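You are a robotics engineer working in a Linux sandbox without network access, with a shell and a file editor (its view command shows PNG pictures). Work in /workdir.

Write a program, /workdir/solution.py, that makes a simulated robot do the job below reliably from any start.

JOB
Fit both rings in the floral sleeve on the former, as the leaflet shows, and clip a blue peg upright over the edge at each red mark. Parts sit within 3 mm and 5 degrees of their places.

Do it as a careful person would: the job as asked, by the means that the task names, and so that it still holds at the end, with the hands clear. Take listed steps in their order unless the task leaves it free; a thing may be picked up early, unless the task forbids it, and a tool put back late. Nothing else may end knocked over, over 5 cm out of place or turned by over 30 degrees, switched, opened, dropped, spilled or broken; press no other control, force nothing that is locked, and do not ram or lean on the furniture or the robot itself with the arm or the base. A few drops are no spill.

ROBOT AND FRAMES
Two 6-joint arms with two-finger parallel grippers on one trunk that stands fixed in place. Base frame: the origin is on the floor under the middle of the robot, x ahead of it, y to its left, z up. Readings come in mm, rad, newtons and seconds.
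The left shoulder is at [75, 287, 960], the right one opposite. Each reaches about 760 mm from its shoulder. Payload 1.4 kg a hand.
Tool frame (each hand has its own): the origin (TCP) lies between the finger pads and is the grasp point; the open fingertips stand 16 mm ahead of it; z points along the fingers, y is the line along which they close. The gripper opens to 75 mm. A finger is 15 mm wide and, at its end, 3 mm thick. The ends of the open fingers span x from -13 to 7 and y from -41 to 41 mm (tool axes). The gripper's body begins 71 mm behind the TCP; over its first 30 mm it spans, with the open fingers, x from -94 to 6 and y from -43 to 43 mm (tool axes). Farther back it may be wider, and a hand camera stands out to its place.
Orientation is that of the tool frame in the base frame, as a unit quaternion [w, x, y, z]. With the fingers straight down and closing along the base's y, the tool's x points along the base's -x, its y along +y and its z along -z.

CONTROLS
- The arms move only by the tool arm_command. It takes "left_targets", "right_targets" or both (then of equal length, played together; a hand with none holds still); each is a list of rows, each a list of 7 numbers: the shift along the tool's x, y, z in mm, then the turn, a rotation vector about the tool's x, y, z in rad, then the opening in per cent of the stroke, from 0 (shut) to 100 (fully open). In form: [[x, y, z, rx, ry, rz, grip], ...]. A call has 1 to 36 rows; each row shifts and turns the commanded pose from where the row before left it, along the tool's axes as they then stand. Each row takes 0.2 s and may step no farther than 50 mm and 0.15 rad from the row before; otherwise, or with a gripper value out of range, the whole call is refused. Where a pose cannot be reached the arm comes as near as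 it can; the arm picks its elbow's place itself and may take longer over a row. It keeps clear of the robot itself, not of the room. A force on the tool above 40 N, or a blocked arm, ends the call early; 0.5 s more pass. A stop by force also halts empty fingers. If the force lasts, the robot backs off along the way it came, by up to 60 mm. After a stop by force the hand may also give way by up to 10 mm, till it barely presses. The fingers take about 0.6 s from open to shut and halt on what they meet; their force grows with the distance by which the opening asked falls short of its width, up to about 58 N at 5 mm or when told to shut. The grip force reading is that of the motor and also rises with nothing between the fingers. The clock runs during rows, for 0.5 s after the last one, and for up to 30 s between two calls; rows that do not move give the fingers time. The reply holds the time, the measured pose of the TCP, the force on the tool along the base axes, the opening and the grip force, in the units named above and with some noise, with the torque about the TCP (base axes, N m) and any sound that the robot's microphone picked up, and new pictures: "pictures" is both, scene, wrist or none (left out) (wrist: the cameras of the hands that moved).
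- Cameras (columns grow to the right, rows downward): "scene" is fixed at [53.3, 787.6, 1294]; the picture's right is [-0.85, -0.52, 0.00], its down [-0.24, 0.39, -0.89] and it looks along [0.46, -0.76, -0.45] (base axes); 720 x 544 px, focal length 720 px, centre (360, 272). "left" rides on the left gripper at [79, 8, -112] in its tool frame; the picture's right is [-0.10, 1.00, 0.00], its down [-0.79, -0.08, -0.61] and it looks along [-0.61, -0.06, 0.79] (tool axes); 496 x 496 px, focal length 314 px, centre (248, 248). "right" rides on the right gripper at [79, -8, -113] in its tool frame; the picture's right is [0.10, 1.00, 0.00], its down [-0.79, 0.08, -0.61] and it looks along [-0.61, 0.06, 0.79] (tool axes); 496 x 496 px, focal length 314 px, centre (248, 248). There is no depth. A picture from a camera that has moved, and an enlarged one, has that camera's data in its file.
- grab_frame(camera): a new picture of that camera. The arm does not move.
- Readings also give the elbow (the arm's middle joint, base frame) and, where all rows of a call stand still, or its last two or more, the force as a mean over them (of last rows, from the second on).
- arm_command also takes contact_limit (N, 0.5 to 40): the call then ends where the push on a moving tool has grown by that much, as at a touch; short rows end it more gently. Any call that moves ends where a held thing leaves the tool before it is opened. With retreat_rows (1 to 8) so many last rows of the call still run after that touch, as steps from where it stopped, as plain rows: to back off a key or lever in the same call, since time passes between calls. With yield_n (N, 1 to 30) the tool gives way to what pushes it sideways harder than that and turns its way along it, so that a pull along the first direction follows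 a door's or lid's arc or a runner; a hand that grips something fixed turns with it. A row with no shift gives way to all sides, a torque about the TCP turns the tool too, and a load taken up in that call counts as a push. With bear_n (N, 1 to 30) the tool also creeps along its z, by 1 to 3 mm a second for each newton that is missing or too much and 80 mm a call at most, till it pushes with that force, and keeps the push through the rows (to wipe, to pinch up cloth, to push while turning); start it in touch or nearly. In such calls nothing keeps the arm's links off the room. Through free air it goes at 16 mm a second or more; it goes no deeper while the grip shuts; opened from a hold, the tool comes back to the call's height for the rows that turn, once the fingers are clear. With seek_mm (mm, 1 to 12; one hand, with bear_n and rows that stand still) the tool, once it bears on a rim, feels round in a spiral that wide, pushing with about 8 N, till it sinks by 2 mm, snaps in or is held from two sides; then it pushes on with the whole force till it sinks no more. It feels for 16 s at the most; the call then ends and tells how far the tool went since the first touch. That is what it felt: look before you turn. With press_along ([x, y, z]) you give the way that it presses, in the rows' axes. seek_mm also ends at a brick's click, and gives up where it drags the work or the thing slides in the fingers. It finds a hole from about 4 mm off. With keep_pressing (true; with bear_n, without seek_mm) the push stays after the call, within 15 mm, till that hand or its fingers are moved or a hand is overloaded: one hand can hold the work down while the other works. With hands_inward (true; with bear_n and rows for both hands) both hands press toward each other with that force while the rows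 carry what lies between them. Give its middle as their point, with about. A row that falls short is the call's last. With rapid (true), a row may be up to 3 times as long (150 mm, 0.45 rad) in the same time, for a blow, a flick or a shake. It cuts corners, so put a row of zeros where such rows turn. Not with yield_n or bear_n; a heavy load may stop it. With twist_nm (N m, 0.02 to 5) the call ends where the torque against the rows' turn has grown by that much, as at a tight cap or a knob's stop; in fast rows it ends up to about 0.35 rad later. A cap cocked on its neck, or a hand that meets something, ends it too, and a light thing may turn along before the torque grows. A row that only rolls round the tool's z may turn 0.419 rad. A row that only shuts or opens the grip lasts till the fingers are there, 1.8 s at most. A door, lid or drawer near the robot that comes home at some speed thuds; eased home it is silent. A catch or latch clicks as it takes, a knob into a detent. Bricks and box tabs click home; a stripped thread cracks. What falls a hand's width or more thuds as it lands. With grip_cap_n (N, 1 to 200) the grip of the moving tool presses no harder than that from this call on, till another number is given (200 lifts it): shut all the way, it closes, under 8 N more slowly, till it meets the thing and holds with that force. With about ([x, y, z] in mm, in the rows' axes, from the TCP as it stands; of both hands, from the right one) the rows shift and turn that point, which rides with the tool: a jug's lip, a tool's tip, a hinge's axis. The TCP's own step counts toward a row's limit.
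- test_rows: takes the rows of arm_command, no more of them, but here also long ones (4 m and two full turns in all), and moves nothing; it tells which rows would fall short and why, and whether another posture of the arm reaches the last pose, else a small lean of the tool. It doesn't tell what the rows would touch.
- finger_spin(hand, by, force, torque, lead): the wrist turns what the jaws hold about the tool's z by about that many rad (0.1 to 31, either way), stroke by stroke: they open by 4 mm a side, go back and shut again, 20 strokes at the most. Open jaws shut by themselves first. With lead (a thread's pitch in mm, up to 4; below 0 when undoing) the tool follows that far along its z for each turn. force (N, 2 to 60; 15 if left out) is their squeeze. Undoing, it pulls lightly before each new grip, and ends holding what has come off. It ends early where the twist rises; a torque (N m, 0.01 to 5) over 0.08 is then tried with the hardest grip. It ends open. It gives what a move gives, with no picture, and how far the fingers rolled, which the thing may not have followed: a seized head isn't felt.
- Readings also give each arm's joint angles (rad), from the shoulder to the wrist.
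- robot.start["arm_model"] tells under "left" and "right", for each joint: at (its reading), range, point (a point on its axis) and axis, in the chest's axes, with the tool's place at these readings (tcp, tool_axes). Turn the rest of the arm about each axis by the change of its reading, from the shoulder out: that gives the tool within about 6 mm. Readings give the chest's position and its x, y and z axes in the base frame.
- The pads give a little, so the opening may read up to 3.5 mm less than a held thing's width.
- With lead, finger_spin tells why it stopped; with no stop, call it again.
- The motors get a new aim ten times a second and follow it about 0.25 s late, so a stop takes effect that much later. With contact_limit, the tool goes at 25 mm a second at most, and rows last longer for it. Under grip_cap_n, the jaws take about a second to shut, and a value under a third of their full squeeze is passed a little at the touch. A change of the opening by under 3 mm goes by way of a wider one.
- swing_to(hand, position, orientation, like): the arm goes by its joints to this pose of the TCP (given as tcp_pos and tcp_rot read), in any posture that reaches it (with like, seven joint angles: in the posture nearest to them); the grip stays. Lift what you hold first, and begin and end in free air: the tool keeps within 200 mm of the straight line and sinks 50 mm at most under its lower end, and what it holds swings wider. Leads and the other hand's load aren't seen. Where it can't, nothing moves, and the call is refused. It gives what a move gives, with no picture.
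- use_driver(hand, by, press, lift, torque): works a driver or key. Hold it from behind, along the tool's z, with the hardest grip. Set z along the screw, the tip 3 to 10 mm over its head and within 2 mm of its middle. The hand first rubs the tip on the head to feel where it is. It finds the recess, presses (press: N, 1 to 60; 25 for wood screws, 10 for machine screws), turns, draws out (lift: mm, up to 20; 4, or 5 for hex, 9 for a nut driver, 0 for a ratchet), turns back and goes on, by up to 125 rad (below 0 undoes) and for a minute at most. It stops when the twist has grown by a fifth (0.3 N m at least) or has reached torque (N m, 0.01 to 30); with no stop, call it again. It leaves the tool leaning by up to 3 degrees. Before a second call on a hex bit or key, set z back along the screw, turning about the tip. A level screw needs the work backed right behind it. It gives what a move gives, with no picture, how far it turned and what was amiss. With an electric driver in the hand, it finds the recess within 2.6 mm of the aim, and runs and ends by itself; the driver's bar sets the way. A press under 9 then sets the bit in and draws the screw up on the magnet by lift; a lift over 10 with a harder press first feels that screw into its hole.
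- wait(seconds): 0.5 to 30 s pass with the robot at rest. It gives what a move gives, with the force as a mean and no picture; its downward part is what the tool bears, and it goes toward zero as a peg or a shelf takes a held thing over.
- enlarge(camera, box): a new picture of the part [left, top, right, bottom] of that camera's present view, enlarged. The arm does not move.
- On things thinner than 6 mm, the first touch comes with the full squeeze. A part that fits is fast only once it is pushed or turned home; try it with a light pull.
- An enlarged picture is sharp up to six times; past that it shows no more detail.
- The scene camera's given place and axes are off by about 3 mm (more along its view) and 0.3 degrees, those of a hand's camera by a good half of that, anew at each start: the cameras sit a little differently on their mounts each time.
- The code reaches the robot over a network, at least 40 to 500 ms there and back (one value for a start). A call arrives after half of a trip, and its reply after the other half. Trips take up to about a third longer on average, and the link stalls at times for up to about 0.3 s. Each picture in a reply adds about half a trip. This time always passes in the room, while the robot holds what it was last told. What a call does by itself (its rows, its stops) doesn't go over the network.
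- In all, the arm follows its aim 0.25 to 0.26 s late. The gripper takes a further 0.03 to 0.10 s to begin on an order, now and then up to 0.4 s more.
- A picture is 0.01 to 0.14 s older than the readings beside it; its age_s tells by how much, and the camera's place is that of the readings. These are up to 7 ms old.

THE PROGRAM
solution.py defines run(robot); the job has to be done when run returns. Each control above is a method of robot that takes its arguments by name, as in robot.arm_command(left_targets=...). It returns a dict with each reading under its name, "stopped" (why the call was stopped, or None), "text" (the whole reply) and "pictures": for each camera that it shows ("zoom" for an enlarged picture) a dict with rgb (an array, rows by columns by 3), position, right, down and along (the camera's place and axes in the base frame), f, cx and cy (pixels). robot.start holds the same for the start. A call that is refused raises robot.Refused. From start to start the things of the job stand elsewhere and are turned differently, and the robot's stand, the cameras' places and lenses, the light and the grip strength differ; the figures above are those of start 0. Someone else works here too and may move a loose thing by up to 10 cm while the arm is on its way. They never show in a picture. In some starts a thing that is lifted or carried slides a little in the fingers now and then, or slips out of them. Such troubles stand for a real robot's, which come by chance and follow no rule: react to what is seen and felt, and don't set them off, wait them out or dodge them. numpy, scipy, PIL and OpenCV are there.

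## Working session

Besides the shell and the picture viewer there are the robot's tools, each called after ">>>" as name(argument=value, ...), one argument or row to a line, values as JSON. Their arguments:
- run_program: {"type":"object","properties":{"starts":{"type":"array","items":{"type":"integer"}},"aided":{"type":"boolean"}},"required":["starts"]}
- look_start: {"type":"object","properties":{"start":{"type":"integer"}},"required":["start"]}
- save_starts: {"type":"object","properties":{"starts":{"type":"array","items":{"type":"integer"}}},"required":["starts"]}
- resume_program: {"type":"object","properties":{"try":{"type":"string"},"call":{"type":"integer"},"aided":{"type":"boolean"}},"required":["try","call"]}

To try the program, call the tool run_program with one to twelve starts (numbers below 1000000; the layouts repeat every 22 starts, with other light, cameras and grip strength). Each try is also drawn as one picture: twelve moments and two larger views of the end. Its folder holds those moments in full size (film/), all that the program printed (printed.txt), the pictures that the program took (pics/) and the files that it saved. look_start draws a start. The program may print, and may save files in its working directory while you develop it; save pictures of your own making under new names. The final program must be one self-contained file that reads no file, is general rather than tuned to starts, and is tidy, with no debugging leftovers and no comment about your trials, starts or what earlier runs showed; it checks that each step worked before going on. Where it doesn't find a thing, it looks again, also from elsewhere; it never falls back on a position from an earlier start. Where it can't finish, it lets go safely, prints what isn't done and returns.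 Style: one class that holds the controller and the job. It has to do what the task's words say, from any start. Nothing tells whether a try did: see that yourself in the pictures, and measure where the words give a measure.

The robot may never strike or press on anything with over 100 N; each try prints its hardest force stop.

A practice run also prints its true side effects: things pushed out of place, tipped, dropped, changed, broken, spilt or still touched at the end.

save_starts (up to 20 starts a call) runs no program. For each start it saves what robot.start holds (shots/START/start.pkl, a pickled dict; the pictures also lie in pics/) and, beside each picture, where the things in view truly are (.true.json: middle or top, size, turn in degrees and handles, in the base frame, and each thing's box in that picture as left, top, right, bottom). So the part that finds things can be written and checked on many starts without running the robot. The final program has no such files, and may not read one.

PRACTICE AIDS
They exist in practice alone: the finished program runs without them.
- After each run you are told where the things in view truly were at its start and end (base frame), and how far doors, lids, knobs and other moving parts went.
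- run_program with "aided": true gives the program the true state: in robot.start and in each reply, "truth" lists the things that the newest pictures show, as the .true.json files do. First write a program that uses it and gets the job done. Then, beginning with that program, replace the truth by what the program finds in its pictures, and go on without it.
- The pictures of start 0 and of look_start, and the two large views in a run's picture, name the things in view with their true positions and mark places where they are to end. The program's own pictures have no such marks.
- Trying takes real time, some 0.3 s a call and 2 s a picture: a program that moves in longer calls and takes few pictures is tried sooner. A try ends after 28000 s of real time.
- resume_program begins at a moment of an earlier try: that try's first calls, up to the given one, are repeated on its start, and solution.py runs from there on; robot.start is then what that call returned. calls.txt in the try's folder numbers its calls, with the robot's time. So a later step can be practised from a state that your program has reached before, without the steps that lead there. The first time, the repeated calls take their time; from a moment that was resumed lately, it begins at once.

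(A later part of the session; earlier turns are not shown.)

```bash
cd /workdir && cat job.py
```

```text
    # ------------------------------------------------------------ finding things

    def furnish(self):
        """The kit as it is laid out on its board."""
        flat = doubt([0.3, 0.3, 0], [0, 0, 0.2])
        self.world = {'board': thing(board_solids(), np.eye(4)),
                      'former': thing(former_solids(), np.eye(4), doubt([0.5, 0.5, 0], [0, 0, 1]), flat),
                      'plain': thing(ring_solids(False), pose(PLAIN_REST), doubt([1, 1, 0], 0), flat),
                      'spoked': thing(ring_solids(True), pose(SPOKED_REST), doubt([1, 1, 0], [0, 0, 1]), flat)}
        self.world.update({slot: thing(peg_solids(PEG_ON_RAIL), racked_peg(slot)) for slot in range(9)})

    def board_from(self, hand, view):
        """Looks for the board in a picture, beginning at its row of blue pegs."""
        arm = self.arms[hand]
        eye = forward(arm.chain, arm.q)[0] @ arm.mount
        rack = np.mean(PEG_SLOTS, 0)
        for pixels in blue_patches(view):
            points = cast(view, eye, pixels, BOARD_HEIGHT + rack[2])
            along = np.linalg.eigh(np.cov(points[:, :2].T))[1][:, 1]
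            ends = np.percentile(points[:, :2] @ along, [1, 99])
            if not 150 < ends[1] - ends[0] < 450:
                continue
            middle = points.mean(0) + np.r_[along, 0] * (ends.mean() - points.mean(0)[:2] @ along)
            facing = wrap(bearing(along) + np.pi / 2, np.pi)
            for yaw in facing + np.array([0, -7, 7, 180]) * DEG:
                place = inv(pose(middle, yaw=yaw) @ pose(-rack)) @ eye
                lever = carry(place[:3, 3] - rack)
                camera = Rec(pose=place, doubt=lever @ doubt(12, 3) @ lever.T, screens=self.camera(hand).screens)
                result = fit(view, camera, list(self.world.values()))
                self.debug_look(hand, view, result)
                if found(result.things[0], 0.72, 200) and found(result.things[1], 0.8, 150):
                    yaw = yaw_of(eye @ inv(result.camera.pose))
                    self.board = pose(eye[:3, 3], yaw=yaw) @ pose(-result.camera.pose[:3, 3])
                    self.learn(hand, result.camera.pose @ inv(arm.mount), result.camera.pose[:3, 3], result.camera.doubt)
                    return True
        return False

    def register(self, hand):
        """Ties the second arm's readings to the board; its first picture may lie far from where it is expected."""
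        arm = self.arms[hand]
        for aside, distance in ((0, 480), (-15, 420), (15, 520)):
            self.go(hand, self.vantage(hand, np.array([-40, 0, 40.0]), aside * DEG, distance))
            view, camera = self.snap(hand), self.camera(hand)
            for pan, nod in sorted(product((0, -6, 6), (0, -6, 6)), key=np.linalg.norm):
                seed = moved(camera, camera.pose @ pose(axes=turn(np.array([nod, pan, 0]) * DEG)))
                result = self.match(hand, view, seed, self.world)
                self.debug_look(hand, view, result)
                if found(result.things['board'], 0.72, 150) and found(result.things['former'], 0.8, 200):
                    self.learn(hand, result.camera.pose @ inv(arm.mount), result.camera.pose[:3, 3], result.camera.doubt)
                    return view
        raise Trouble(f'the {hand} camera does not find the board')

    def survey(self):
        """Finds the board, and ties both arms to it."""
        def scan(hand, y, heading):
            place = pose([330, y, BOARD_HEIGHT + 280], tool_axes(heading * DEG, 15 * DEG))
            self.swing(hand, inverse(self.arms[hand].chain, place)[0])
            return self.snap(hand)

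        self.furnish()
        calibrated = self.calibrate_camera('left', scan('left', 330, 0))
        for y, heading in ((-300, 10), (-340, 25), (-380, -5), (-200, 25), (-200, -15)):
            view = scan('right', y, heading)
            self.calibrate_camera('right', view)
            if self.board_from('right', view):
                break
        else:
            raise Trouble('the board is not found')
        view = self.register('left')
        if not calibrated:
            self.calibrate_camera('left', view)
        self.world['sleeve'] = thing(sleeve_solids(), pose([0, 190, 0]), doubt([3, 3, 0], 0), doubt([0.3, 0.3, 0], 0))
        self.locate('left', 'sleeve')

    def sweep(self, hand, name, sight, radius):
        """Searches a picture for a thing that is not where it was, within that radius."""
        item = self.world[name]
        grid = np.array(list(product(np.arange(-radius, radius + 1, 45.0), repeat=2)))
        best = None
        for x, y in grid[np.argsort(np.linalg.norm(grid, axis=1))]:
            height, unsure = (0, doubt([18, 18, 0], 0)) if name == 'sleeve' else (9, doubt([18, 18, 6], [3, 3, 0]))
            place = item.pose[:3, 3] * [1, 1, 0] + [x, y, height]
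            if np.hypot(x, y) > radius + 15 or np.hypot(*place[:2]) < 90:
                continue
            for yaw in np.array([0, 40, 80] if name == 'spoked' else [0]) * DEG:
                seed = moved(item, pose(place, yaw=yaw_of(item.pose) + yaw), unsure + doubt(0, [0, 0, 10 * (name == 'spoked')]))
                trial = self.match(hand, sight.view, sight.camera, {name: seed})
                if found(trial.things[name], 0.7, 100) and (best is None or trial.score > best.score):
                    best = trial
            if best and best.things[name].share > 0.93:
                break
        if best:
            self.debug_look(hand, sight.view, best)
            self.world[name] = best.things[name]
        return best is not None

    def locate(self, hand, name):
        """Looks at a loose thing, and for it if it has been moved."""
        for aside, distance, radius in ((0, 400, 135), (20, 470, 180), (-20, 520, 270)):
            target = self.world[name].pose[:3, 3] * [1, 1, 0] + Z * 40
            self.go(hand, self.vantage(hand, target, aside * DEG, distance, 45 * DEG))
            sight = self.look(hand)
            if sight.good and (found(self.world[name], 0.85, 100) or self.sweep(hand, name, sight, radius)):
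                return
        raise Trouble(f'the {NAMES[name]} is not found')

    # ------------------------------------------------------------ picking up and setting down

    def take(self, hand, name, grasp, width):
        """Comes down on a thing from above, looks whether it is still there, and shuts the fingers on it."""
        arm = self.arms[hand]
        arm.grip = 100 * width / STROKE
        before = self.world[name].pose
        self.travel(hand, raised(grasp, 55))
        for height in (22, 0):
            self.look(hand)
            item = self.world[name]
            if not found(item, 0.62) or np.linalg.norm(item.pose[:3, 3] - before[:3, 3]) > 8:
                self.go(hand, self.lifted(hand, grasp, 130))
                raise Trouble(f'the {NAMES[name]} has moved')
            goal = raised(pose(item.pose[:3, 3] - before[:3, 3]) @ grasp, height)
            if height:
                self.go(hand, goal, pace=20)
        self.settle(hand, raised(goal, 18), spread([2, 1.5, 6], 2), CORNER, tool_axes(bearing(goal[:3, 1]) - np.pi / 2, 0))
        self.rise(hand, goal[2, 3] - self.tool(hand)[2, 3] + 1)
        self.settle(hand, goal, spread([2, 1.5, 1], 1.5), CORNER, tool_axes(bearing(goal[:3, 1]) - np.pi / 2, 0), tries=3)
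        self.set_grip(hand, 0)
        self.debug('grip', self.width(hand), self.readings[hand + '_finger_force'])
        tool = self.tool(hand)
        sideways = ((apply(tool, CORNER) - apply(goal, CORNER)) @ tool[:3, 1]) * tool[:3, 1]
        item = self.world.pop(name)
        arm.held, arm.load = name, reframed(moved(item, pose(sideways) @ item.pose), inv(tool))
        arm.load.slack = doubt(0.3, 0.3)
        self.unsure_hold(hand)

    def unsure_hold(self, hand, shift=1.0, turn_deg=3.0):
        """Allows for the held thing having slid or turned between the finger tips."""
        load = self.arms[hand].load
        lever = carry(load.pose[:3, 3] - CORNER)
        load.doubt = lever @ doubt(shift, turn_deg) @ lever.T

    def let_go(self, hand, width):
        arm = self.arms[hand]
        name, item = arm.held, self.carried(hand)
        self.set_grip(hand, width)
        self.world[name], arm.held, arm.load = item, None, None

    def holding(self, hand, place):
        """The tool's pose that puts a round thing that it holds upright there, without turning it round."""
        load = self.carried(hand)
        upright = turn(np.cross(load.pose[:3, 2], Z)) @ load.pose[:3, :3]
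        return pose(place, upright) @ inv(self.arms[hand].load.pose)

    def watch(self, hand, point, size, own=True):
        """Looks at what the hand holds with the other hand's camera and with its own."""
        load, sightings = self.arms[hand].held, []
        for eye in [hand] * own + [other(hand)]:
            self.look(eye, *((None, None) if eye == hand else (point, size)))
            sightings.append(found(self.arms[hand].load, 0.55))
        if not any(sightings):
            raise Trouble(f'the {NAMES.get(load, "peg")} is not in the fingers')

    def rim_plan(self, hand, name, radius, height, depth, lowest, steepest):
        """A pinch on a round thing's edge, and the heading with which it can be brought down on the former."""
        facing = bearing(-self.shoulder(hand))
        tilts = np.arange(30, 80, 2) * DEG
        options = [(next((t for t in tilts if self.reach(hand, rim_pinch(radius, lowest + height, depth, h, -1, t)) > 22), 9), h)
                   for h in facing - np.array([35, 30, 25, 20]) * DEG]
        need, heading = min(options)
        place = self.world[name].pose
        best = None
        for tilt in np.arange(min(need, steepest), steepest + 1e-3, 3 * DEG):
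            for aside in np.array([0, -12, 12, -24, 24, -36, -48, -60]) * DEG:
                toward = bearing(place[:3, 3] - self.shoulder(hand)) - yaw_of(place)
                grasp = place @ rim_pinch(radius, height, depth, toward - 12 * DEG + aside, -1, tilt)
                if self.reach(hand, grasp, raised(grasp, 55)) > 9:
                    room = min(self.clearance(hand, grasp, 22, name), 6)
                    if best is None or room > best[0] + 0.5:
                        best = room, grasp, tilt
            if best and best[0] >= 6:
                break
        if best is None or best[0] < 0.5:
            raise Trouble(f'the {NAMES[name]} cannot be reached')
        self.debug('plan', name, need / DEG, heading / DEG, best[0], best[2] / DEG)
        return best[1], heading

    def lower_round(self, hand, heading, height):
        """Carries the held ring or sleeve over the former's posts and down round them to that height."""
        arm = self.arms[hand]

        def stage(z, pitch):
            tool = self.holding(hand, self.world['former'].pose[:3, 3] + Z * z)
            tool = about(self.world['former'].pose[:3, 3], Z * wrap(heading + np.pi / 2 - bearing(tool[:3, 1]))) @ tool
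            return self.leaned(hand, tool, apply(tool, arm.load.pose[:3, 3]))

        above = POST_TOP + 35
        start = self.carried(hand).pose[:3, 3]
        self.rise(hand, 25)
        self.go(hand, self.leaned(hand, raised(self.tool(hand), above - start[2] - 25), start + Z * above), stage(above, 0))
        self.unsure_hold(hand, 1.5, 5)
        self.watch(hand, np.array([0, 0, 150.0]), 420)
        self.go(hand, stage(above - 15, 0), stage(100, 0), stage(height + 12, 0), pace=25)
        for attempt in range(5):
            self.watch(hand, np.array([0, 0, 60.0]), 260, own=attempt == 0)
            goal = stage(height, 0)
            error = offset(goal @ arm.load.pose, self.carried(hand).pose)
            self.debug('lower', error[:3], error[3:] / DEG)
            if np.hypot(*error[:2]) < 1.3 and abs(error[2]) < 2 and np.hypot(*error[3:5]) < 1 * DEG:
                break
            self.settle(hand, goal, spread([0.7, 0.7, 1.2], [0.6, 0.6, 3]), arm.load.pose[:3, 3])

    # ------------------------------------------------------------ the rings and the sleeve

    def on_former(self, name, height):
        """How far a thing lies from its place on the former, and how far it leans."""
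        place = self.world[name].pose
        error = place[:3, 3] - self.world['former'].pose[:3, 3] - Z * height
        self.debug('placed', name, error, lean_of(place) / DEG, self.world[name].seen, self.world[name].share)
        return np.hypot(*error[:2]), error[2], lean_of(place)

    def fit_plain_ring(self):
        self.go('right', self.vantage('right', Z * 80, 28 * DEG, 420))
        self.look('right')
        self.locate('left', 'plain')
        grasp, heading = self.rim_plan('left', 'plain', RING, 0, 5, STEP_TOP + 7, 58 * DEG)
        self.take('left', 'plain', grasp, 22)
        self.lower_round('left', heading, STEP_TOP + 7.5)
        self.let_go('left', 9)
        self.go('left', self.leaned('left', raised(self.tool('left'), 140), self.tool('left')[:3, 3] + Z * 140), pace=30)
        self.world['plain'] = moved(self.world['plain'], raised(self.world['former'].pose, LEDGE + WIRE + 1), doubt([1, 1, 2], [1.5, 1.5, 0]))
        self.look('right', Z * 30, 220)
        self.on_former('plain', LEDGE + WIRE)

    def fit_sleeve(self):
        self.locate('left', 'sleeve')
        grasp, heading = self.rim_plan('left', 'sleeve', SLEEVE - 0.3, SLEEVE_HEIGHT, 8, LEDGE + 10, 72 * DEG)
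        self.take('left', 'sleeve', grasp, 16)
        self.lower_round('left', heading, LEDGE + 9)
        self.rise('left', LEDGE - 3 - self.carried('left').pose[2, 3], pace=4)
        self.watch('left', Z * 70, 260, own=False)
        self.let_go('left', 12)
        self.rise('left', 25)
        self.world['sleeve'].doubt = doubt([1, 1, 1], [1, 1, 0])
        self.look('right', Z * 70, 260)
        self.on_former('sleeve', LEDGE)
        del self.world['plain']
        self.world['sleeve'].slack = doubt([0.4, 0.4, 0.1], [0.1, 0.1, 0])

    def fit_spoked_ring(self):
        hand = 'right'
        arm = self.arms[hand]
        self.go('left', self.vantage('left', Z * RIM, -8 * DEG, 400, 36 * DEG))
        self.look('left')
        self.locate(hand, 'spoked')
        rest, seat = self.world['spoked'].pose, raised(self.world['former'].pose, SEAT)
        seat = seat @ pose(yaw=120 * DEG * round((yaw_of(rest) - yaw_of(seat)) / (120 * DEG)))
        facing = bearing(-self.shoulder(hand)) - yaw_of(seat)
        holds = (pinch(Z * 3.0, facing + aside * DEG, tilt * DEG) for tilt in range(25, 63) for aside in (-5, 0, -10, -15))
        hold = next((h for h in holds if self.reach(hand, rest @ h, raised(seat @ h, 10)) > 9
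                     and self.clearance(hand, rest @ h, 54, 'spoked') > 1), None)
        if hold is None:
            raise Trouble('the spoked ring cannot be brought to the former')
        self.debug('hold', np.arccos(-hold[2, 2]) / DEG, self.clearance(hand, rest @ hold, 54, 'spoked'))
        self.take(hand, 'spoked', rest @ hold, 54)

        def stage(z):
            middle = (self.world['former'].pose[:3, 3] + apply(self.world['sleeve'].pose, Z * SLEEVE_HEIGHT)) / 2
            place = pose([*middle[:2], SEAT + z], seat[:3, :3])
            return self.leaned(hand, place @ inv(arm.load.pose), place[:3, 3])

        self.rise(hand, 25)
        self.go(hand, raised(self.tool(hand), SEAT + 25 - rest[2, 3]), stage(45), stage(24))
        self.unsure_hold(hand, 1.5, 3)
        for attempt in range(5):
            self.watch(hand, Z * RIM, 220, own=attempt == 0)
            error = offset(stage(12) @ arm.load.pose, self.carried(hand).pose)
            self.debug('lower', error[:3], error[3:] / DEG)
            if np.hypot(*error[:2]) < 1.2 and abs(error[2]) < 3 and np.linalg.norm(error[3:]) < 1.5 * DEG:
                break
            self.settle(hand, stage(12), spread([0.7, 0.7, 2], 0.8), arm.load.pose[:3, 3])
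        self.rise(hand, SEAT - 4 - self.carried(hand).pose[2, 3], pace=4)
        self.watch(hand, Z * RIM, 220, own=False)
        self.let_go(hand, 52)
        self.rise(hand, 30)
        self.world['spoked'].doubt = doubt(1, 1)
        self.world['sleeve'].doubt = doubt([1, 1, 0.5], [0.5, 0.5, 0])
        self.look('left', Z * RIM, 220)
        self.on_former('spoked', SEAT)
        self.on_former('sleeve', LEDGE)
        ring = self.world['spoked']
        thirds = round((yaw_of(self.world['former'].pose) - yaw_of(ring.pose)) / (120 * DEG))
        ring.pose, ring.slack = ring.pose @ pose(yaw=120 * DEG * thirds), doubt(0.3, 0.3)
```

```bash
cd /workdir && cat pegs.py kit.py
```

```text
    # ------------------------------------------------------------ turning the former

    def stand_by(self, hand):
        """Puts a hand where it is out of the other's way and its camera sees the top of the former."""
        aside, distance = (-25, 440) if hand == 'left' else (45, 500)
        goal = self.vantage(hand, Z * 110, aside * DEG, distance, 33 * DEG)
        if np.linalg.norm(goal[:3, 3] - self.tool(hand)[:3, 3]) > 40:
            self.travel(hand, goal)

    def post_tilt(self, hand, *angles):
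        return self.best_tilt(hand, lambda tilt: [raised(post_pinch(a, tilt), 10) for a in angles], 42, 70)

    def turn_former(self, hand, post, goal):
        """Turns the former by one of its posts, till that post stands at the goal's bearing."""
        self.stand_by(other(hand))
        for _ in range(3):
            begin = yaw_of(self.world['former'].pose) + post * 120 * DEG
            angle = wrap(goal - begin)
            if abs(angle) < 5 * DEG:
                return
            tilt = self.post_tilt(hand, begin, goal).tilt
            self.debug('turn', hand, post, begin / DEG, goal / DEG, tilt / DEG)

            def grasp(turned=0.0):
                return self.world['former'].pose @ post_pinch(post * 120 * DEG + turned, tilt)

            self.arms[hand].grip = 100 * 28 / STROKE
            self.travel(hand, self.lifted(hand, grasp(), 26))
            self.look(hand)
            axes = turn(Z * begin)
            self.settle(hand, raised(grasp(), 20), spread([2.5, 2, 4], 1.2), CORNER, axes)
            self.rise(hand, grasp()[2, 3] - self.tool(hand)[2, 3] + 1, pace=6)
            self.settle(hand, raised(grasp(), 0.5), spread([2.5, 2, 1.5], 1.2), CORNER, axes, tries=2)
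            self.set_grip(hand, 0)
            self.debug('grip', self.width(hand))
            gripped = abs(self.width(hand) - POST_WIDTH) < 2.5
            if gripped:
                arc = np.linspace(0, angle + 2.5 * DEG * np.sign(angle), int(abs(angle) / (4 * DEG)) + 2)
                self.go(hand, *[raised(grasp(turned), -3) for turned in arc[1:]])
            self.set_grip(hand, 28)
            self.rise(hand, 30)
            self.find_turn(other(hand), angle * gripped)
        raise Trouble('the former does not turn')

    def find_turn(self, hand, expected):
        """Measures how far the former has turned, and checks that all on it has come along."""
        before = {name: self.world[name] for name in ('former', 'sleeve', 'spoked')}

        def suppose(angle, unsure):
            motion = about(before['former'].pose[:3, 3], Z * angle)
            for name, item in before.items():
                self.world[name] = moved(item, motion @ item.pose, doubt([1.2, 1.2, 0], [0, 0, unsure * (name != 'sleeve')]))

        view, best = self.snap(hand, Z * 100, 260), None
        for angle in np.linspace(expected, 0, int(abs(expected) / (12 * DEG)) + 2):
            suppose(angle, 3.5)
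            trial = self.match(hand, view, self.camera(hand), {name: self.world[name] for name in ('board', *before)})
            self.debug_look(hand, view, trial)
            if best is None or trial.score > best.score:
                best = trial
            if found(trial.things['former'], 0.8) and found(trial.things['spoked'], 0.8):
                break
        suppose(wrap(yaw_of(best.things['former'].pose) - yaw_of(before['former'].pose)), 1.5)
        self.look(hand, view=view)
        self.debug('turned', 'former', self.world['former'].pose[:3, 3], yaw_of(self.world['former'].pose) / DEG, yaw_of(self.world['spoked'].pose) / DEG)
        self.on_former('spoked', SEAT)
        self.on_former('sleeve', LEDGE)

    # ------------------------------------------------------------ the pegs

    def peg_place(self, mark):
        """The pose of a peg whose jaws close evenly on the ring and the sleeve at that mark."""
        ring, sleeve = self.world['spoked'].pose, self.world['sleeve'].pose
        angle = yaw_of(ring) + MARKS[mark]
        rim = apply(sleeve, SLEEVE * spoke(angle - yaw_of(sleeve)) + Z * SLEEVE_HEIGHT)
        wall = min((rim - ring[:3, 3]) @ spoke(angle), SLEEVE)
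        pivot = ring[:3, 3] * [1, 1, 0] + ((wall + RING - WIRE) / 2 + 2.1) * spoke(angle) + Z * (RIM + PEG_RISE)
        return pose(pivot, turn(Z * angle) @ turn(Y * PEG_ON_RAIL / 2))

    def peg_tilt(self, hand, angle):
        """The tilt with which that hand best clips a peg on at that bearing."""
        place = pose(SLEEVE * spoke(angle) + Z * (RIM + PEG_RISE + 22), turn(Z * angle) @ turn(Y * PEG_ON_RAIL / 2))
        rack = [racked_peg(2) @ pose(yaw=10 * DEG)] if hand == 'left' else []
        return self.best_tilt(hand, lambda tilt: [p @ peg_pinch(-np.pi / 2, tilt) for p in [place] + rack], 36, 72)

    def grab_peg(self, hand, peg, hold):
        """Comes down on a standing peg and pinches its handles, which opens its jaws."""
        arm = self.arms[hand]
        arm.grip = 100 * 32 / STROKE
        grasp = self.world[peg].pose @ hold
        hover = next((z for z in (22, 34, 46) if self.clearance(hand, raised(grasp, z), 32, peg) > 10), 58)
        self.travel(hand, self.lifted(hand, grasp, hover))
        self.look(hand)
        if not found(self.world[peg], 0.45, 15):
            raise Trouble('a peg is not in its place')
        rest = self.world[peg].pose
        self.go(hand, raised(rest @ hold, 14), rest @ hold, pace=12)
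        self.settle(hand, rest @ hold, spread([2, 1.5, 1.3], 1.5), CORNER, rest[:3, :3])
        self.squeeze_peg(hand, peg)

    def squeeze_peg(self, hand, peg):
        arm = self.arms[hand]
        self.set_grip(hand, 0)
        self.debug('grip', self.width(hand), self.readings[hand + '_finger_force'])
        if not 3 < self.width(hand) < 10:
            self.set_grip(hand, 32)
            self.rise(hand, 25)
            raise Trouble('the fingers missed a peg')
        held = inv(self.tool(hand)) @ self.world.pop(peg).pose
        held = about(CORNER, np.cross(held[:3, 0], Y * np.sign(held[1, 0]))) @ held
        held[1, 3] = 0
        arm.held, arm.load = peg, thing(peg_solids(PEG_OPEN), held, slack=doubt(0.2, 0.2))
        self.unsure_hold(hand, 1.2, 2.0)

    def release_peg(self, hand):
        peg = self.arms[hand].held
        self.let_go(hand, 28)
        self.world[peg] = thing(peg_solids(PEG_ON_RAIL), self.world[peg].pose, doubt(1.2, 2.5), doubt(0.2, 0.3))
        self.rise(hand, 24)

    def rail_hold(self, hand, peg, place, tilt):
        """A pinch at that tilt on the peg, were it standing at that place on the rail, or None."""
        for askew, spare, room in ((5, 20, 8), (10, 8, 1)):
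            hold = peg_pinch((askew - 90) * DEG, tilt)
            if self.reach(hand, place @ hold, raised(place @ hold, 26)) > spare and self.clearance(hand, place @ hold, 32, peg) > room:
                return hold

    def slide_peg(self, hand, peg, tilt):
        """Slides a peg along the rail to where the fingers can take it at that tilt."""
        start = self.world[peg].pose
        places = (pose([PEG_SLOTS[0][0], y, PEG_SLOTS[0][2]], racked_peg(0)[:3, :3])
                  for y in np.arange(RAIL_END, start[1, 3], 15.0)[::-1])
        places = [place for place in places if self.rail_hold(hand, peg, place, tilt) is not None][:3]
        if not places:
            raise Trouble('a peg cannot be taken from the rail')
        holds = [peg_pinch(heading * DEG, lean * DEG) for heading in (-85, 85) for lean in (40, 30, 20, 10)]
        hold = max(holds, key=lambda h: min(30, self.reach(hand, raised(start @ h, 22), places[-1] @ h)))
        self.debug('slide', peg, start[1, 3], places[-1][1, 3], bearing(hold[:3, 2]) / DEG, np.arccos(-hold[2, 2]) / DEG)
        self.grab_peg(hand, peg, hold)
        goal = pose(places[-1][:3, 3] - self.carried(hand).pose[:3, 3]) @ self.tool(hand)
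        self.go(hand, goal, pace=20)
        self.settle(hand, goal, spread([2, 4, 2], 2), CORNER, tries=2)
        self.release_peg(hand)
        place = pose([places[-1][0, 3], *self.world[peg].pose[1:3, 3]], places[-1][:3, :3])
        self.world[peg] = moved(self.world[peg], place, doubt([0.3, 2, 1.5], [3, 0.5, 0.5]))

    def fetch_peg(self, hand, tilt):
        """Takes a peg off the rail: the left hand from the left end of the row, the right from the right end."""
        peg = (max if hand == 'left' else min)(self.racked, key=lambda name: self.world[name].pose[1, 3])
        if self.rail_hold(hand, peg, self.world[peg].pose, tilt) is None:
            self.slide_peg(hand, peg, tilt)
        hold = self.rail_hold(hand, peg, self.world[peg].pose, tilt)
        if hold is None:
            raise Trouble('a peg cannot be taken from the rail')
        self.debug('fetch', hand, peg, tilt / DEG, bearing(hold[:3, 2]) / DEG)
        self.grab_peg(hand, peg, hold)
        self.racked.remove(peg)
        self.rise(hand, 26)

    def peg_error(self, mark, place):
        """How a peg's pose differs from its place: outward, along the edge and up, then its turns about these."""
        return offset(inv(self.peg_place(mark)) @ place, np.eye(4))

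    def watch_peg(self, hand, mark, own=True):
        self.watch(hand, self.peg_place(mark)[:3, 3] * [0.5, 0.5, 0.9], 200, own)

    def lower_peg(self, hand, mark):
        """Lines the held peg's open jaws up over the edge at a mark, and lowers them astride it."""
        arm = self.arms[hand]

        def stage(height):
            return raised(self.peg_place(mark), height) @ inv(arm.load.pose)

        self.travel(hand, self.lifted(hand, stage(0), 34))
        self.unsure_hold(hand, 1.2, 2.0)
        self.watch_peg(hand, mark)
        self.go(hand, stage(21), pace=8)
        within = spread([0.9, 1.3, 3], [1.5, 1.5, 2.5])
        for _ in range(4):
            self.settle(hand, stage(21), 0.8 * within, apply(arm.load.pose, -Z * 30), self.peg_place(mark)[:3, :3])
            self.watch_peg(hand, mark)
            error = self.peg_error(mark, raised(self.carried(hand).pose, -21))
            self.debug('peg error', error[:3], error[3:] / DEG)
            error[:3] += np.cross(error[3:], -Z * 30)
            if (np.abs(error) < 1.3 * within).all():
                break
        self.rise(hand, stage(0)[2, 3] - self.tool(hand)[2, 3], pace=5)

    def seat_peg(self, hand, mark):
        """Brings the held peg, astride the edge, to its place and lets it bite."""
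        arm = self.arms[hand]
        for _ in range(2):
            self.watch_peg(hand, mark, own=False)
            error = self.peg_error(mark, self.carried(hand).pose)
            self.debug('peg seat', error[:3], error[3:] / DEG)
            within = spread([1.6, 1.1, 1.0], [2, 2, 3])
            if (np.abs(error) < within).all():
                break
            place = self.peg_place(mark)
            self.settle(hand, place @ inv(arm.load.pose), 0.8 * within, arm.load.pose[:3, 3], place[:3, :3], tries=2)
        self.release_peg(hand)

    def clip_peg(self, hand, mark):
        """Clips a peg from the rail over the edge at a mark, and sets it right where it is not."""
        tilt = self.peg_tilt(hand, yaw_of(self.peg_place(mark))).tilt
        self.stand_by(other(hand))
        self.fetch_peg(hand, tilt)
        peg = self.arms[hand].held
        self.lower_peg(hand, mark)
        for attempt in range(3):
            self.seat_peg(hand, mark)
            self.look(hand)
            self.look(other(hand), self.peg_place(mark)[:3, 3] * [0.5, 0.5, 0.9], 200)
            error = self.peg_error(mark, self.world[peg].pose)
            self.debug('peg placed', mark, error[:3], error[3:] / DEG, self.world[peg].share)
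            self.on_former('spoked', SEAT)
            self.on_former('sleeve', LEDGE)
            if (np.abs(error) < spread([2.5, 1.8, 1.8], [3, 3.5, 5])).all() or attempt == 2:
                break
            self.grab_peg(hand, peg, peg_pinch(-np.pi / 2, tilt))
        ring = self.world['spoked']
        self.clipped[mark] = inv(ring.pose) @ self.world.pop(peg).pose
        self.world['spoked'] = thing(ring.solids + peg_solids(PEG_ON_RAIL, self.clipped[mark]), ring.pose, ring.doubt, ring.slack)

    def plan_pegs(self):
        """The bearings at which the right and the left hand stop turning each post, and the hand for the peg before it."""
        def post(hand, angle):
            return self.post_tilt(hand, angle).cost

        def peg(hand, angle):
            return self.peg_tilt(hand, angle).cost

        def strain(*costs):
            return max(costs) + 0.1 * sum(costs)

        last = min(np.array([120, 125]) * DEG, key=lambda a: 8 * (a > 121 * DEG) + strain(
            post('left', a), post('right', a + 120 * DEG), peg('right', a + 20 * DEG), min(peg(h, a - 20 * DEG) for h in HANDS)))
        half = min(np.arange(160, 201, 10) * DEG, key=lambda a: strain(post('left', a), post('right', a), peg('right', a - 60 * DEG)))
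        return half, last, min(HANDS, key=lambda hand: peg(hand, last - 20 * DEG))

    def peg_steps(self):
        """The steps that bring each mark within reach and clip a peg on it; the former ends as it stood."""
        half, last, hand = self.plan_pegs()
        self.debug('plan', half / DEG, last / DEG, hand)
        first = round(wrap(240 * DEG - yaw_of(self.world['former'].pose)) / (120 * DEG))
        for post in range(first, first + 3):
            yield self.turn_former, 'right', post, half
            yield self.clip_peg, 'right', (3 * post - 2) % 9
            yield self.turn_former, 'left', post, last
            yield self.clip_peg, hand, (3 * post - 1) % 9
            yield self.clip_peg, 'right', 3 * post % 9
from arm import *
from itertools import product

# ---------------------------------------------------------------- the kit
# The board's frame lies on its top face, in the middle of the former's nest. Lengths are in mm.

RING = 71.5                      # radius of both rings, to the middle of the wire
SLEEVE, SLEEVE_HEIGHT = 75.0, 110.0
LEDGE, STEP_TOP, POST_TOP = 22.0, 30.0, 135.2
RIM = LEDGE + SLEEVE_HEIGHT
HUB, HUB_TOP = 20.0, 12.5
MARKS = (20 + 40 * np.arange(9)) * DEG
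PLAIN_REST, SPOKED_REST = np.array([-105, 345, 15.5]), np.array([-5, -240, 15.5])
PEG_SLOTS = [np.array([-175.2, -136.0 - 31 * k, 57.0]) for k in range(9)]
PEG_JAW, PEG_HANDLE = 40.0, 33.0               # from the pivot to either end
PEG_ON_RAIL, PEG_OPEN = 9.7 * DEG, 14.7 * DEG  # angles between its halves
PEG_RISE = 25.0                                # from the clipped edge up to the pivot
RAIL_END = -400.0                              # the last place for a peg along the rail
POST_WIDTH = 17.5
SEAT = 130.4                                   # height of the spoked ring's wire in the notches
CORNER = np.array([6.5, 0, 16.0])              # the lowest point of leaning fingers, in the tool's frame


def board_solids():
    solids = [block([-55, 0, -6], [320, 860, 12], pitch=10), block([-177.3, -260, 16], [4.2, 300, 32], pitch=8)]
    solids += [block([94, 0, 3], [10, 39.6, 6], pose(yaw=k * np.pi / 2)) for k in range(4)]
    for side in (-1, 1):
        solids += [block([x, y + 35 * side, 6.8], [159.6, 7.8, 13.6], pitch=6) for x, y, _ in (PLAIN_REST, SPOKED_REST)]
        solids.append(block([-177.8, -260 + 154 * side, 20], [19.6, 7.6, 40], pitch=3))
    return solids


def former_solids():
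    solids = [drum(0, LEDGE - 1.2, 87.9), drum(LEDGE, STEP_TOP, 69, 66.2)]
    for k in range(3):
        place = pose(yaw=k * 120 * DEG)
        solids.append(block([42, 0, 76.5], [9.4, POST_WIDTH, 93], place))
        for side in (-1, 1):
            horn = [(0, 123), (0, 128), (7.1, POST_TOP), (8.75, POST_TOP), (8.75, 123)]
            solids.append(hull(apply(place, [[x, side * y, z] for y, z in horn for x in (37.3, 46.7)]), pitch=3))
    return solids


def ring_solids(spoked):
    """A ring about the middle of its wire; the spoked one has a hub and red marks."""
    angles = np.arange(0, 360, 2.5) * DEG
    if not spoked:
        return [wire(RING * spoke(angles), spoke(angles + np.pi / 2))]
    angles = angles[np.abs(wrap(angles - MARKS[0], 40 * DEG)) > 5.5 * DEG]
    solids = [wire(RING * spoke(angles), spoke(angles + np.pi / 2)), drum(-1.5, HUB_TOP, HUB, pitch=3)]
    for side in (-1, 1):
        solids.append(paint(RING * spoke(MARKS + side * 4.3 * DEG), side * spoke(MARKS + np.pi / 2)))
    radii = np.arange(23, 69, 3.0)[:, None]
    solids += [wire(radii * way, 0 * radii + way) for way in spoke(np.arange(3) * 120 * DEG)]
    return solids


def sleeve_solids():
    """The sleeve about the middle of its lower edge."""
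    return [drum(0, SLEEVE_HEIGHT, SLEEVE - 0.2, hollow=True, pitch=3)]


def peg_solids(gape, place=np.eye(4)):
    """A peg about its pivot: z up along the line between its halves, x across them."""
    half = [(0.2, 5 - PEG_JAW), (3.1, 0.4 - PEG_JAW), (4.7, 0.4 - PEG_JAW), (6, 3 - PEG_JAW), (6, PEG_HANDLE),
            (4.2, PEG_HANDLE), (0.2, 0)]
    corners = np.array([[x, y, z] for x, z in half for y in (-4.5, 4.5)]) @ turn(Y * -gape / 2).T
    return [hull(apply(place, corners * [side, 1, 1]), BLUE, 3.0, creases=False) for side in (-1, 1)]


def racked_peg(slot):
    return pose(PEG_SLOTS[slot], turn(Y * PEG_ON_RAIL / 2))


def hand_body(width, mount):
    """The fingers, the gripper, the wrist and the camera on its stalk as solids, in the tool's frame."""
    stalk = np.array([[-44, 0, -123], apply(mount, -12.5 * Z)])[:, None] + list(product((0,), (-6, 6), (-6, 6)))
    solids = [block((-44, 0, -86), (100, 86, 30), pitch=10), block((-44, 0, -170), (76, 76, 140), pitch=15),
              block(-12.5 * Z, (25, 25, 25), mount, pitch=8), hull(stalk.reshape(-1, 3), pitch=15)]
    tip = list(product((6.5, -10), (0, 4), (16,)))
    neck = list(product((6.5, -31), (0, 8), (-10,)))
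    root = list(product((12, -66), (0, 22), (-58,))) + list(product((6,), (0, 22), (-71,)))
    for side in (-1, 1):
        for part in (tip + neck, neck + root):
            solids.append(hull((np.array(part) + Y * width / 2) * [1, side, 1], pitch=10))
    return solids


def hand_solids(width):
    """What a hand hides from a camera, in the tool's frame."""
    solids = [block([-42, 0, -82], [106, 130, 62], drawn=False), block([-44, 0, -200], [70, 70, 180], drawn=False)]
    tip = [(4.5, -1, 16.5), (-9, -1, 16.5), (4.5, 5.5, 16.5), (-9, 5.5, 16.5)]
    neck = [(6.5, -1, -10), (-31, -1, -10), (6.5, 8.5, -10), (-31, 8.5, -10)]
    root = [(13, -1, -58), (-66, -1, -58), (13, 23, -58), (-66, 23, -58)]
    for side in (-1, 1):
        for part in (tip + neck, neck + root):
            solids.append(hull([[x, side * (width / 2 + y), z] for x, y, z in part], drawn=False))
    return solids


def finger_contours(width):
    """The fingers' outline as their own camera sees it, in the tool's frame."""
    pieces = [((-9.8, 0.6, 13.4), (-22.8, 0.85, -1.6), -Y), ((-22.8, 0.85, -1.6), (-45, 1.65, -31.8), -Y),
              ((3.2, 5.1, 13.4), (5.2, 7.1, -7.6), Y), ((6.2, 7.7, -13.6), (10.2, 17, -46.6), Y),
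              ((3.2, -0.2, 14.9), (-8.8, 0.4, 14.9), Z - Y)]
    return [contour((a + Y * width / 2) * mirror, (b + Y * width / 2) * mirror, out * mirror, DARK)
            for a, b, out in pieces for mirror in ([1, 1, 1], [1, -1, 1])]


def pinch(point, heading, tilt):
    """The tool's pose with the fingers' lowest corner at the point."""
    return pose(point, tool_axes(heading, tilt)) @ pose(-CORNER)


def rim_pinch(radius, height, depth, heading, side, tilt):
    """A pinch across a round edge, that deep; side 1 has the edge's middle on the right, -1 on the left."""
    ahead = depth * (1 / np.tan(max(84 * DEG - tilt, 0.2)) - 1 / np.tan(max(tilt, 0.5))) / 2
    point = radius * spoke(heading + side * np.pi / 2) + ahead * spoke(heading) + Z * (height - depth)
    return pinch(point, heading, tilt)


def peg_pinch(heading, tilt):
    """A pinch on a peg's handles, so high that the fingers pass over the next peg on the rail."""
    return pinch(Z * np.clip(34.5 - 26.5 / np.tan(tilt), 19, 23), heading, tilt)


def post_pinch(angle, tilt):
    """A pinch on the sides of the post at that bearing, with the fingers clear of the spoked ring."""
    radius = 31 + 13 * np.cos(tilt)
    return pinch(radius * spoke(angle) + Z * (RIM - min(14, (68 - radius) / np.tan(tilt) - 5.5)), angle + np.pi, tilt)
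```

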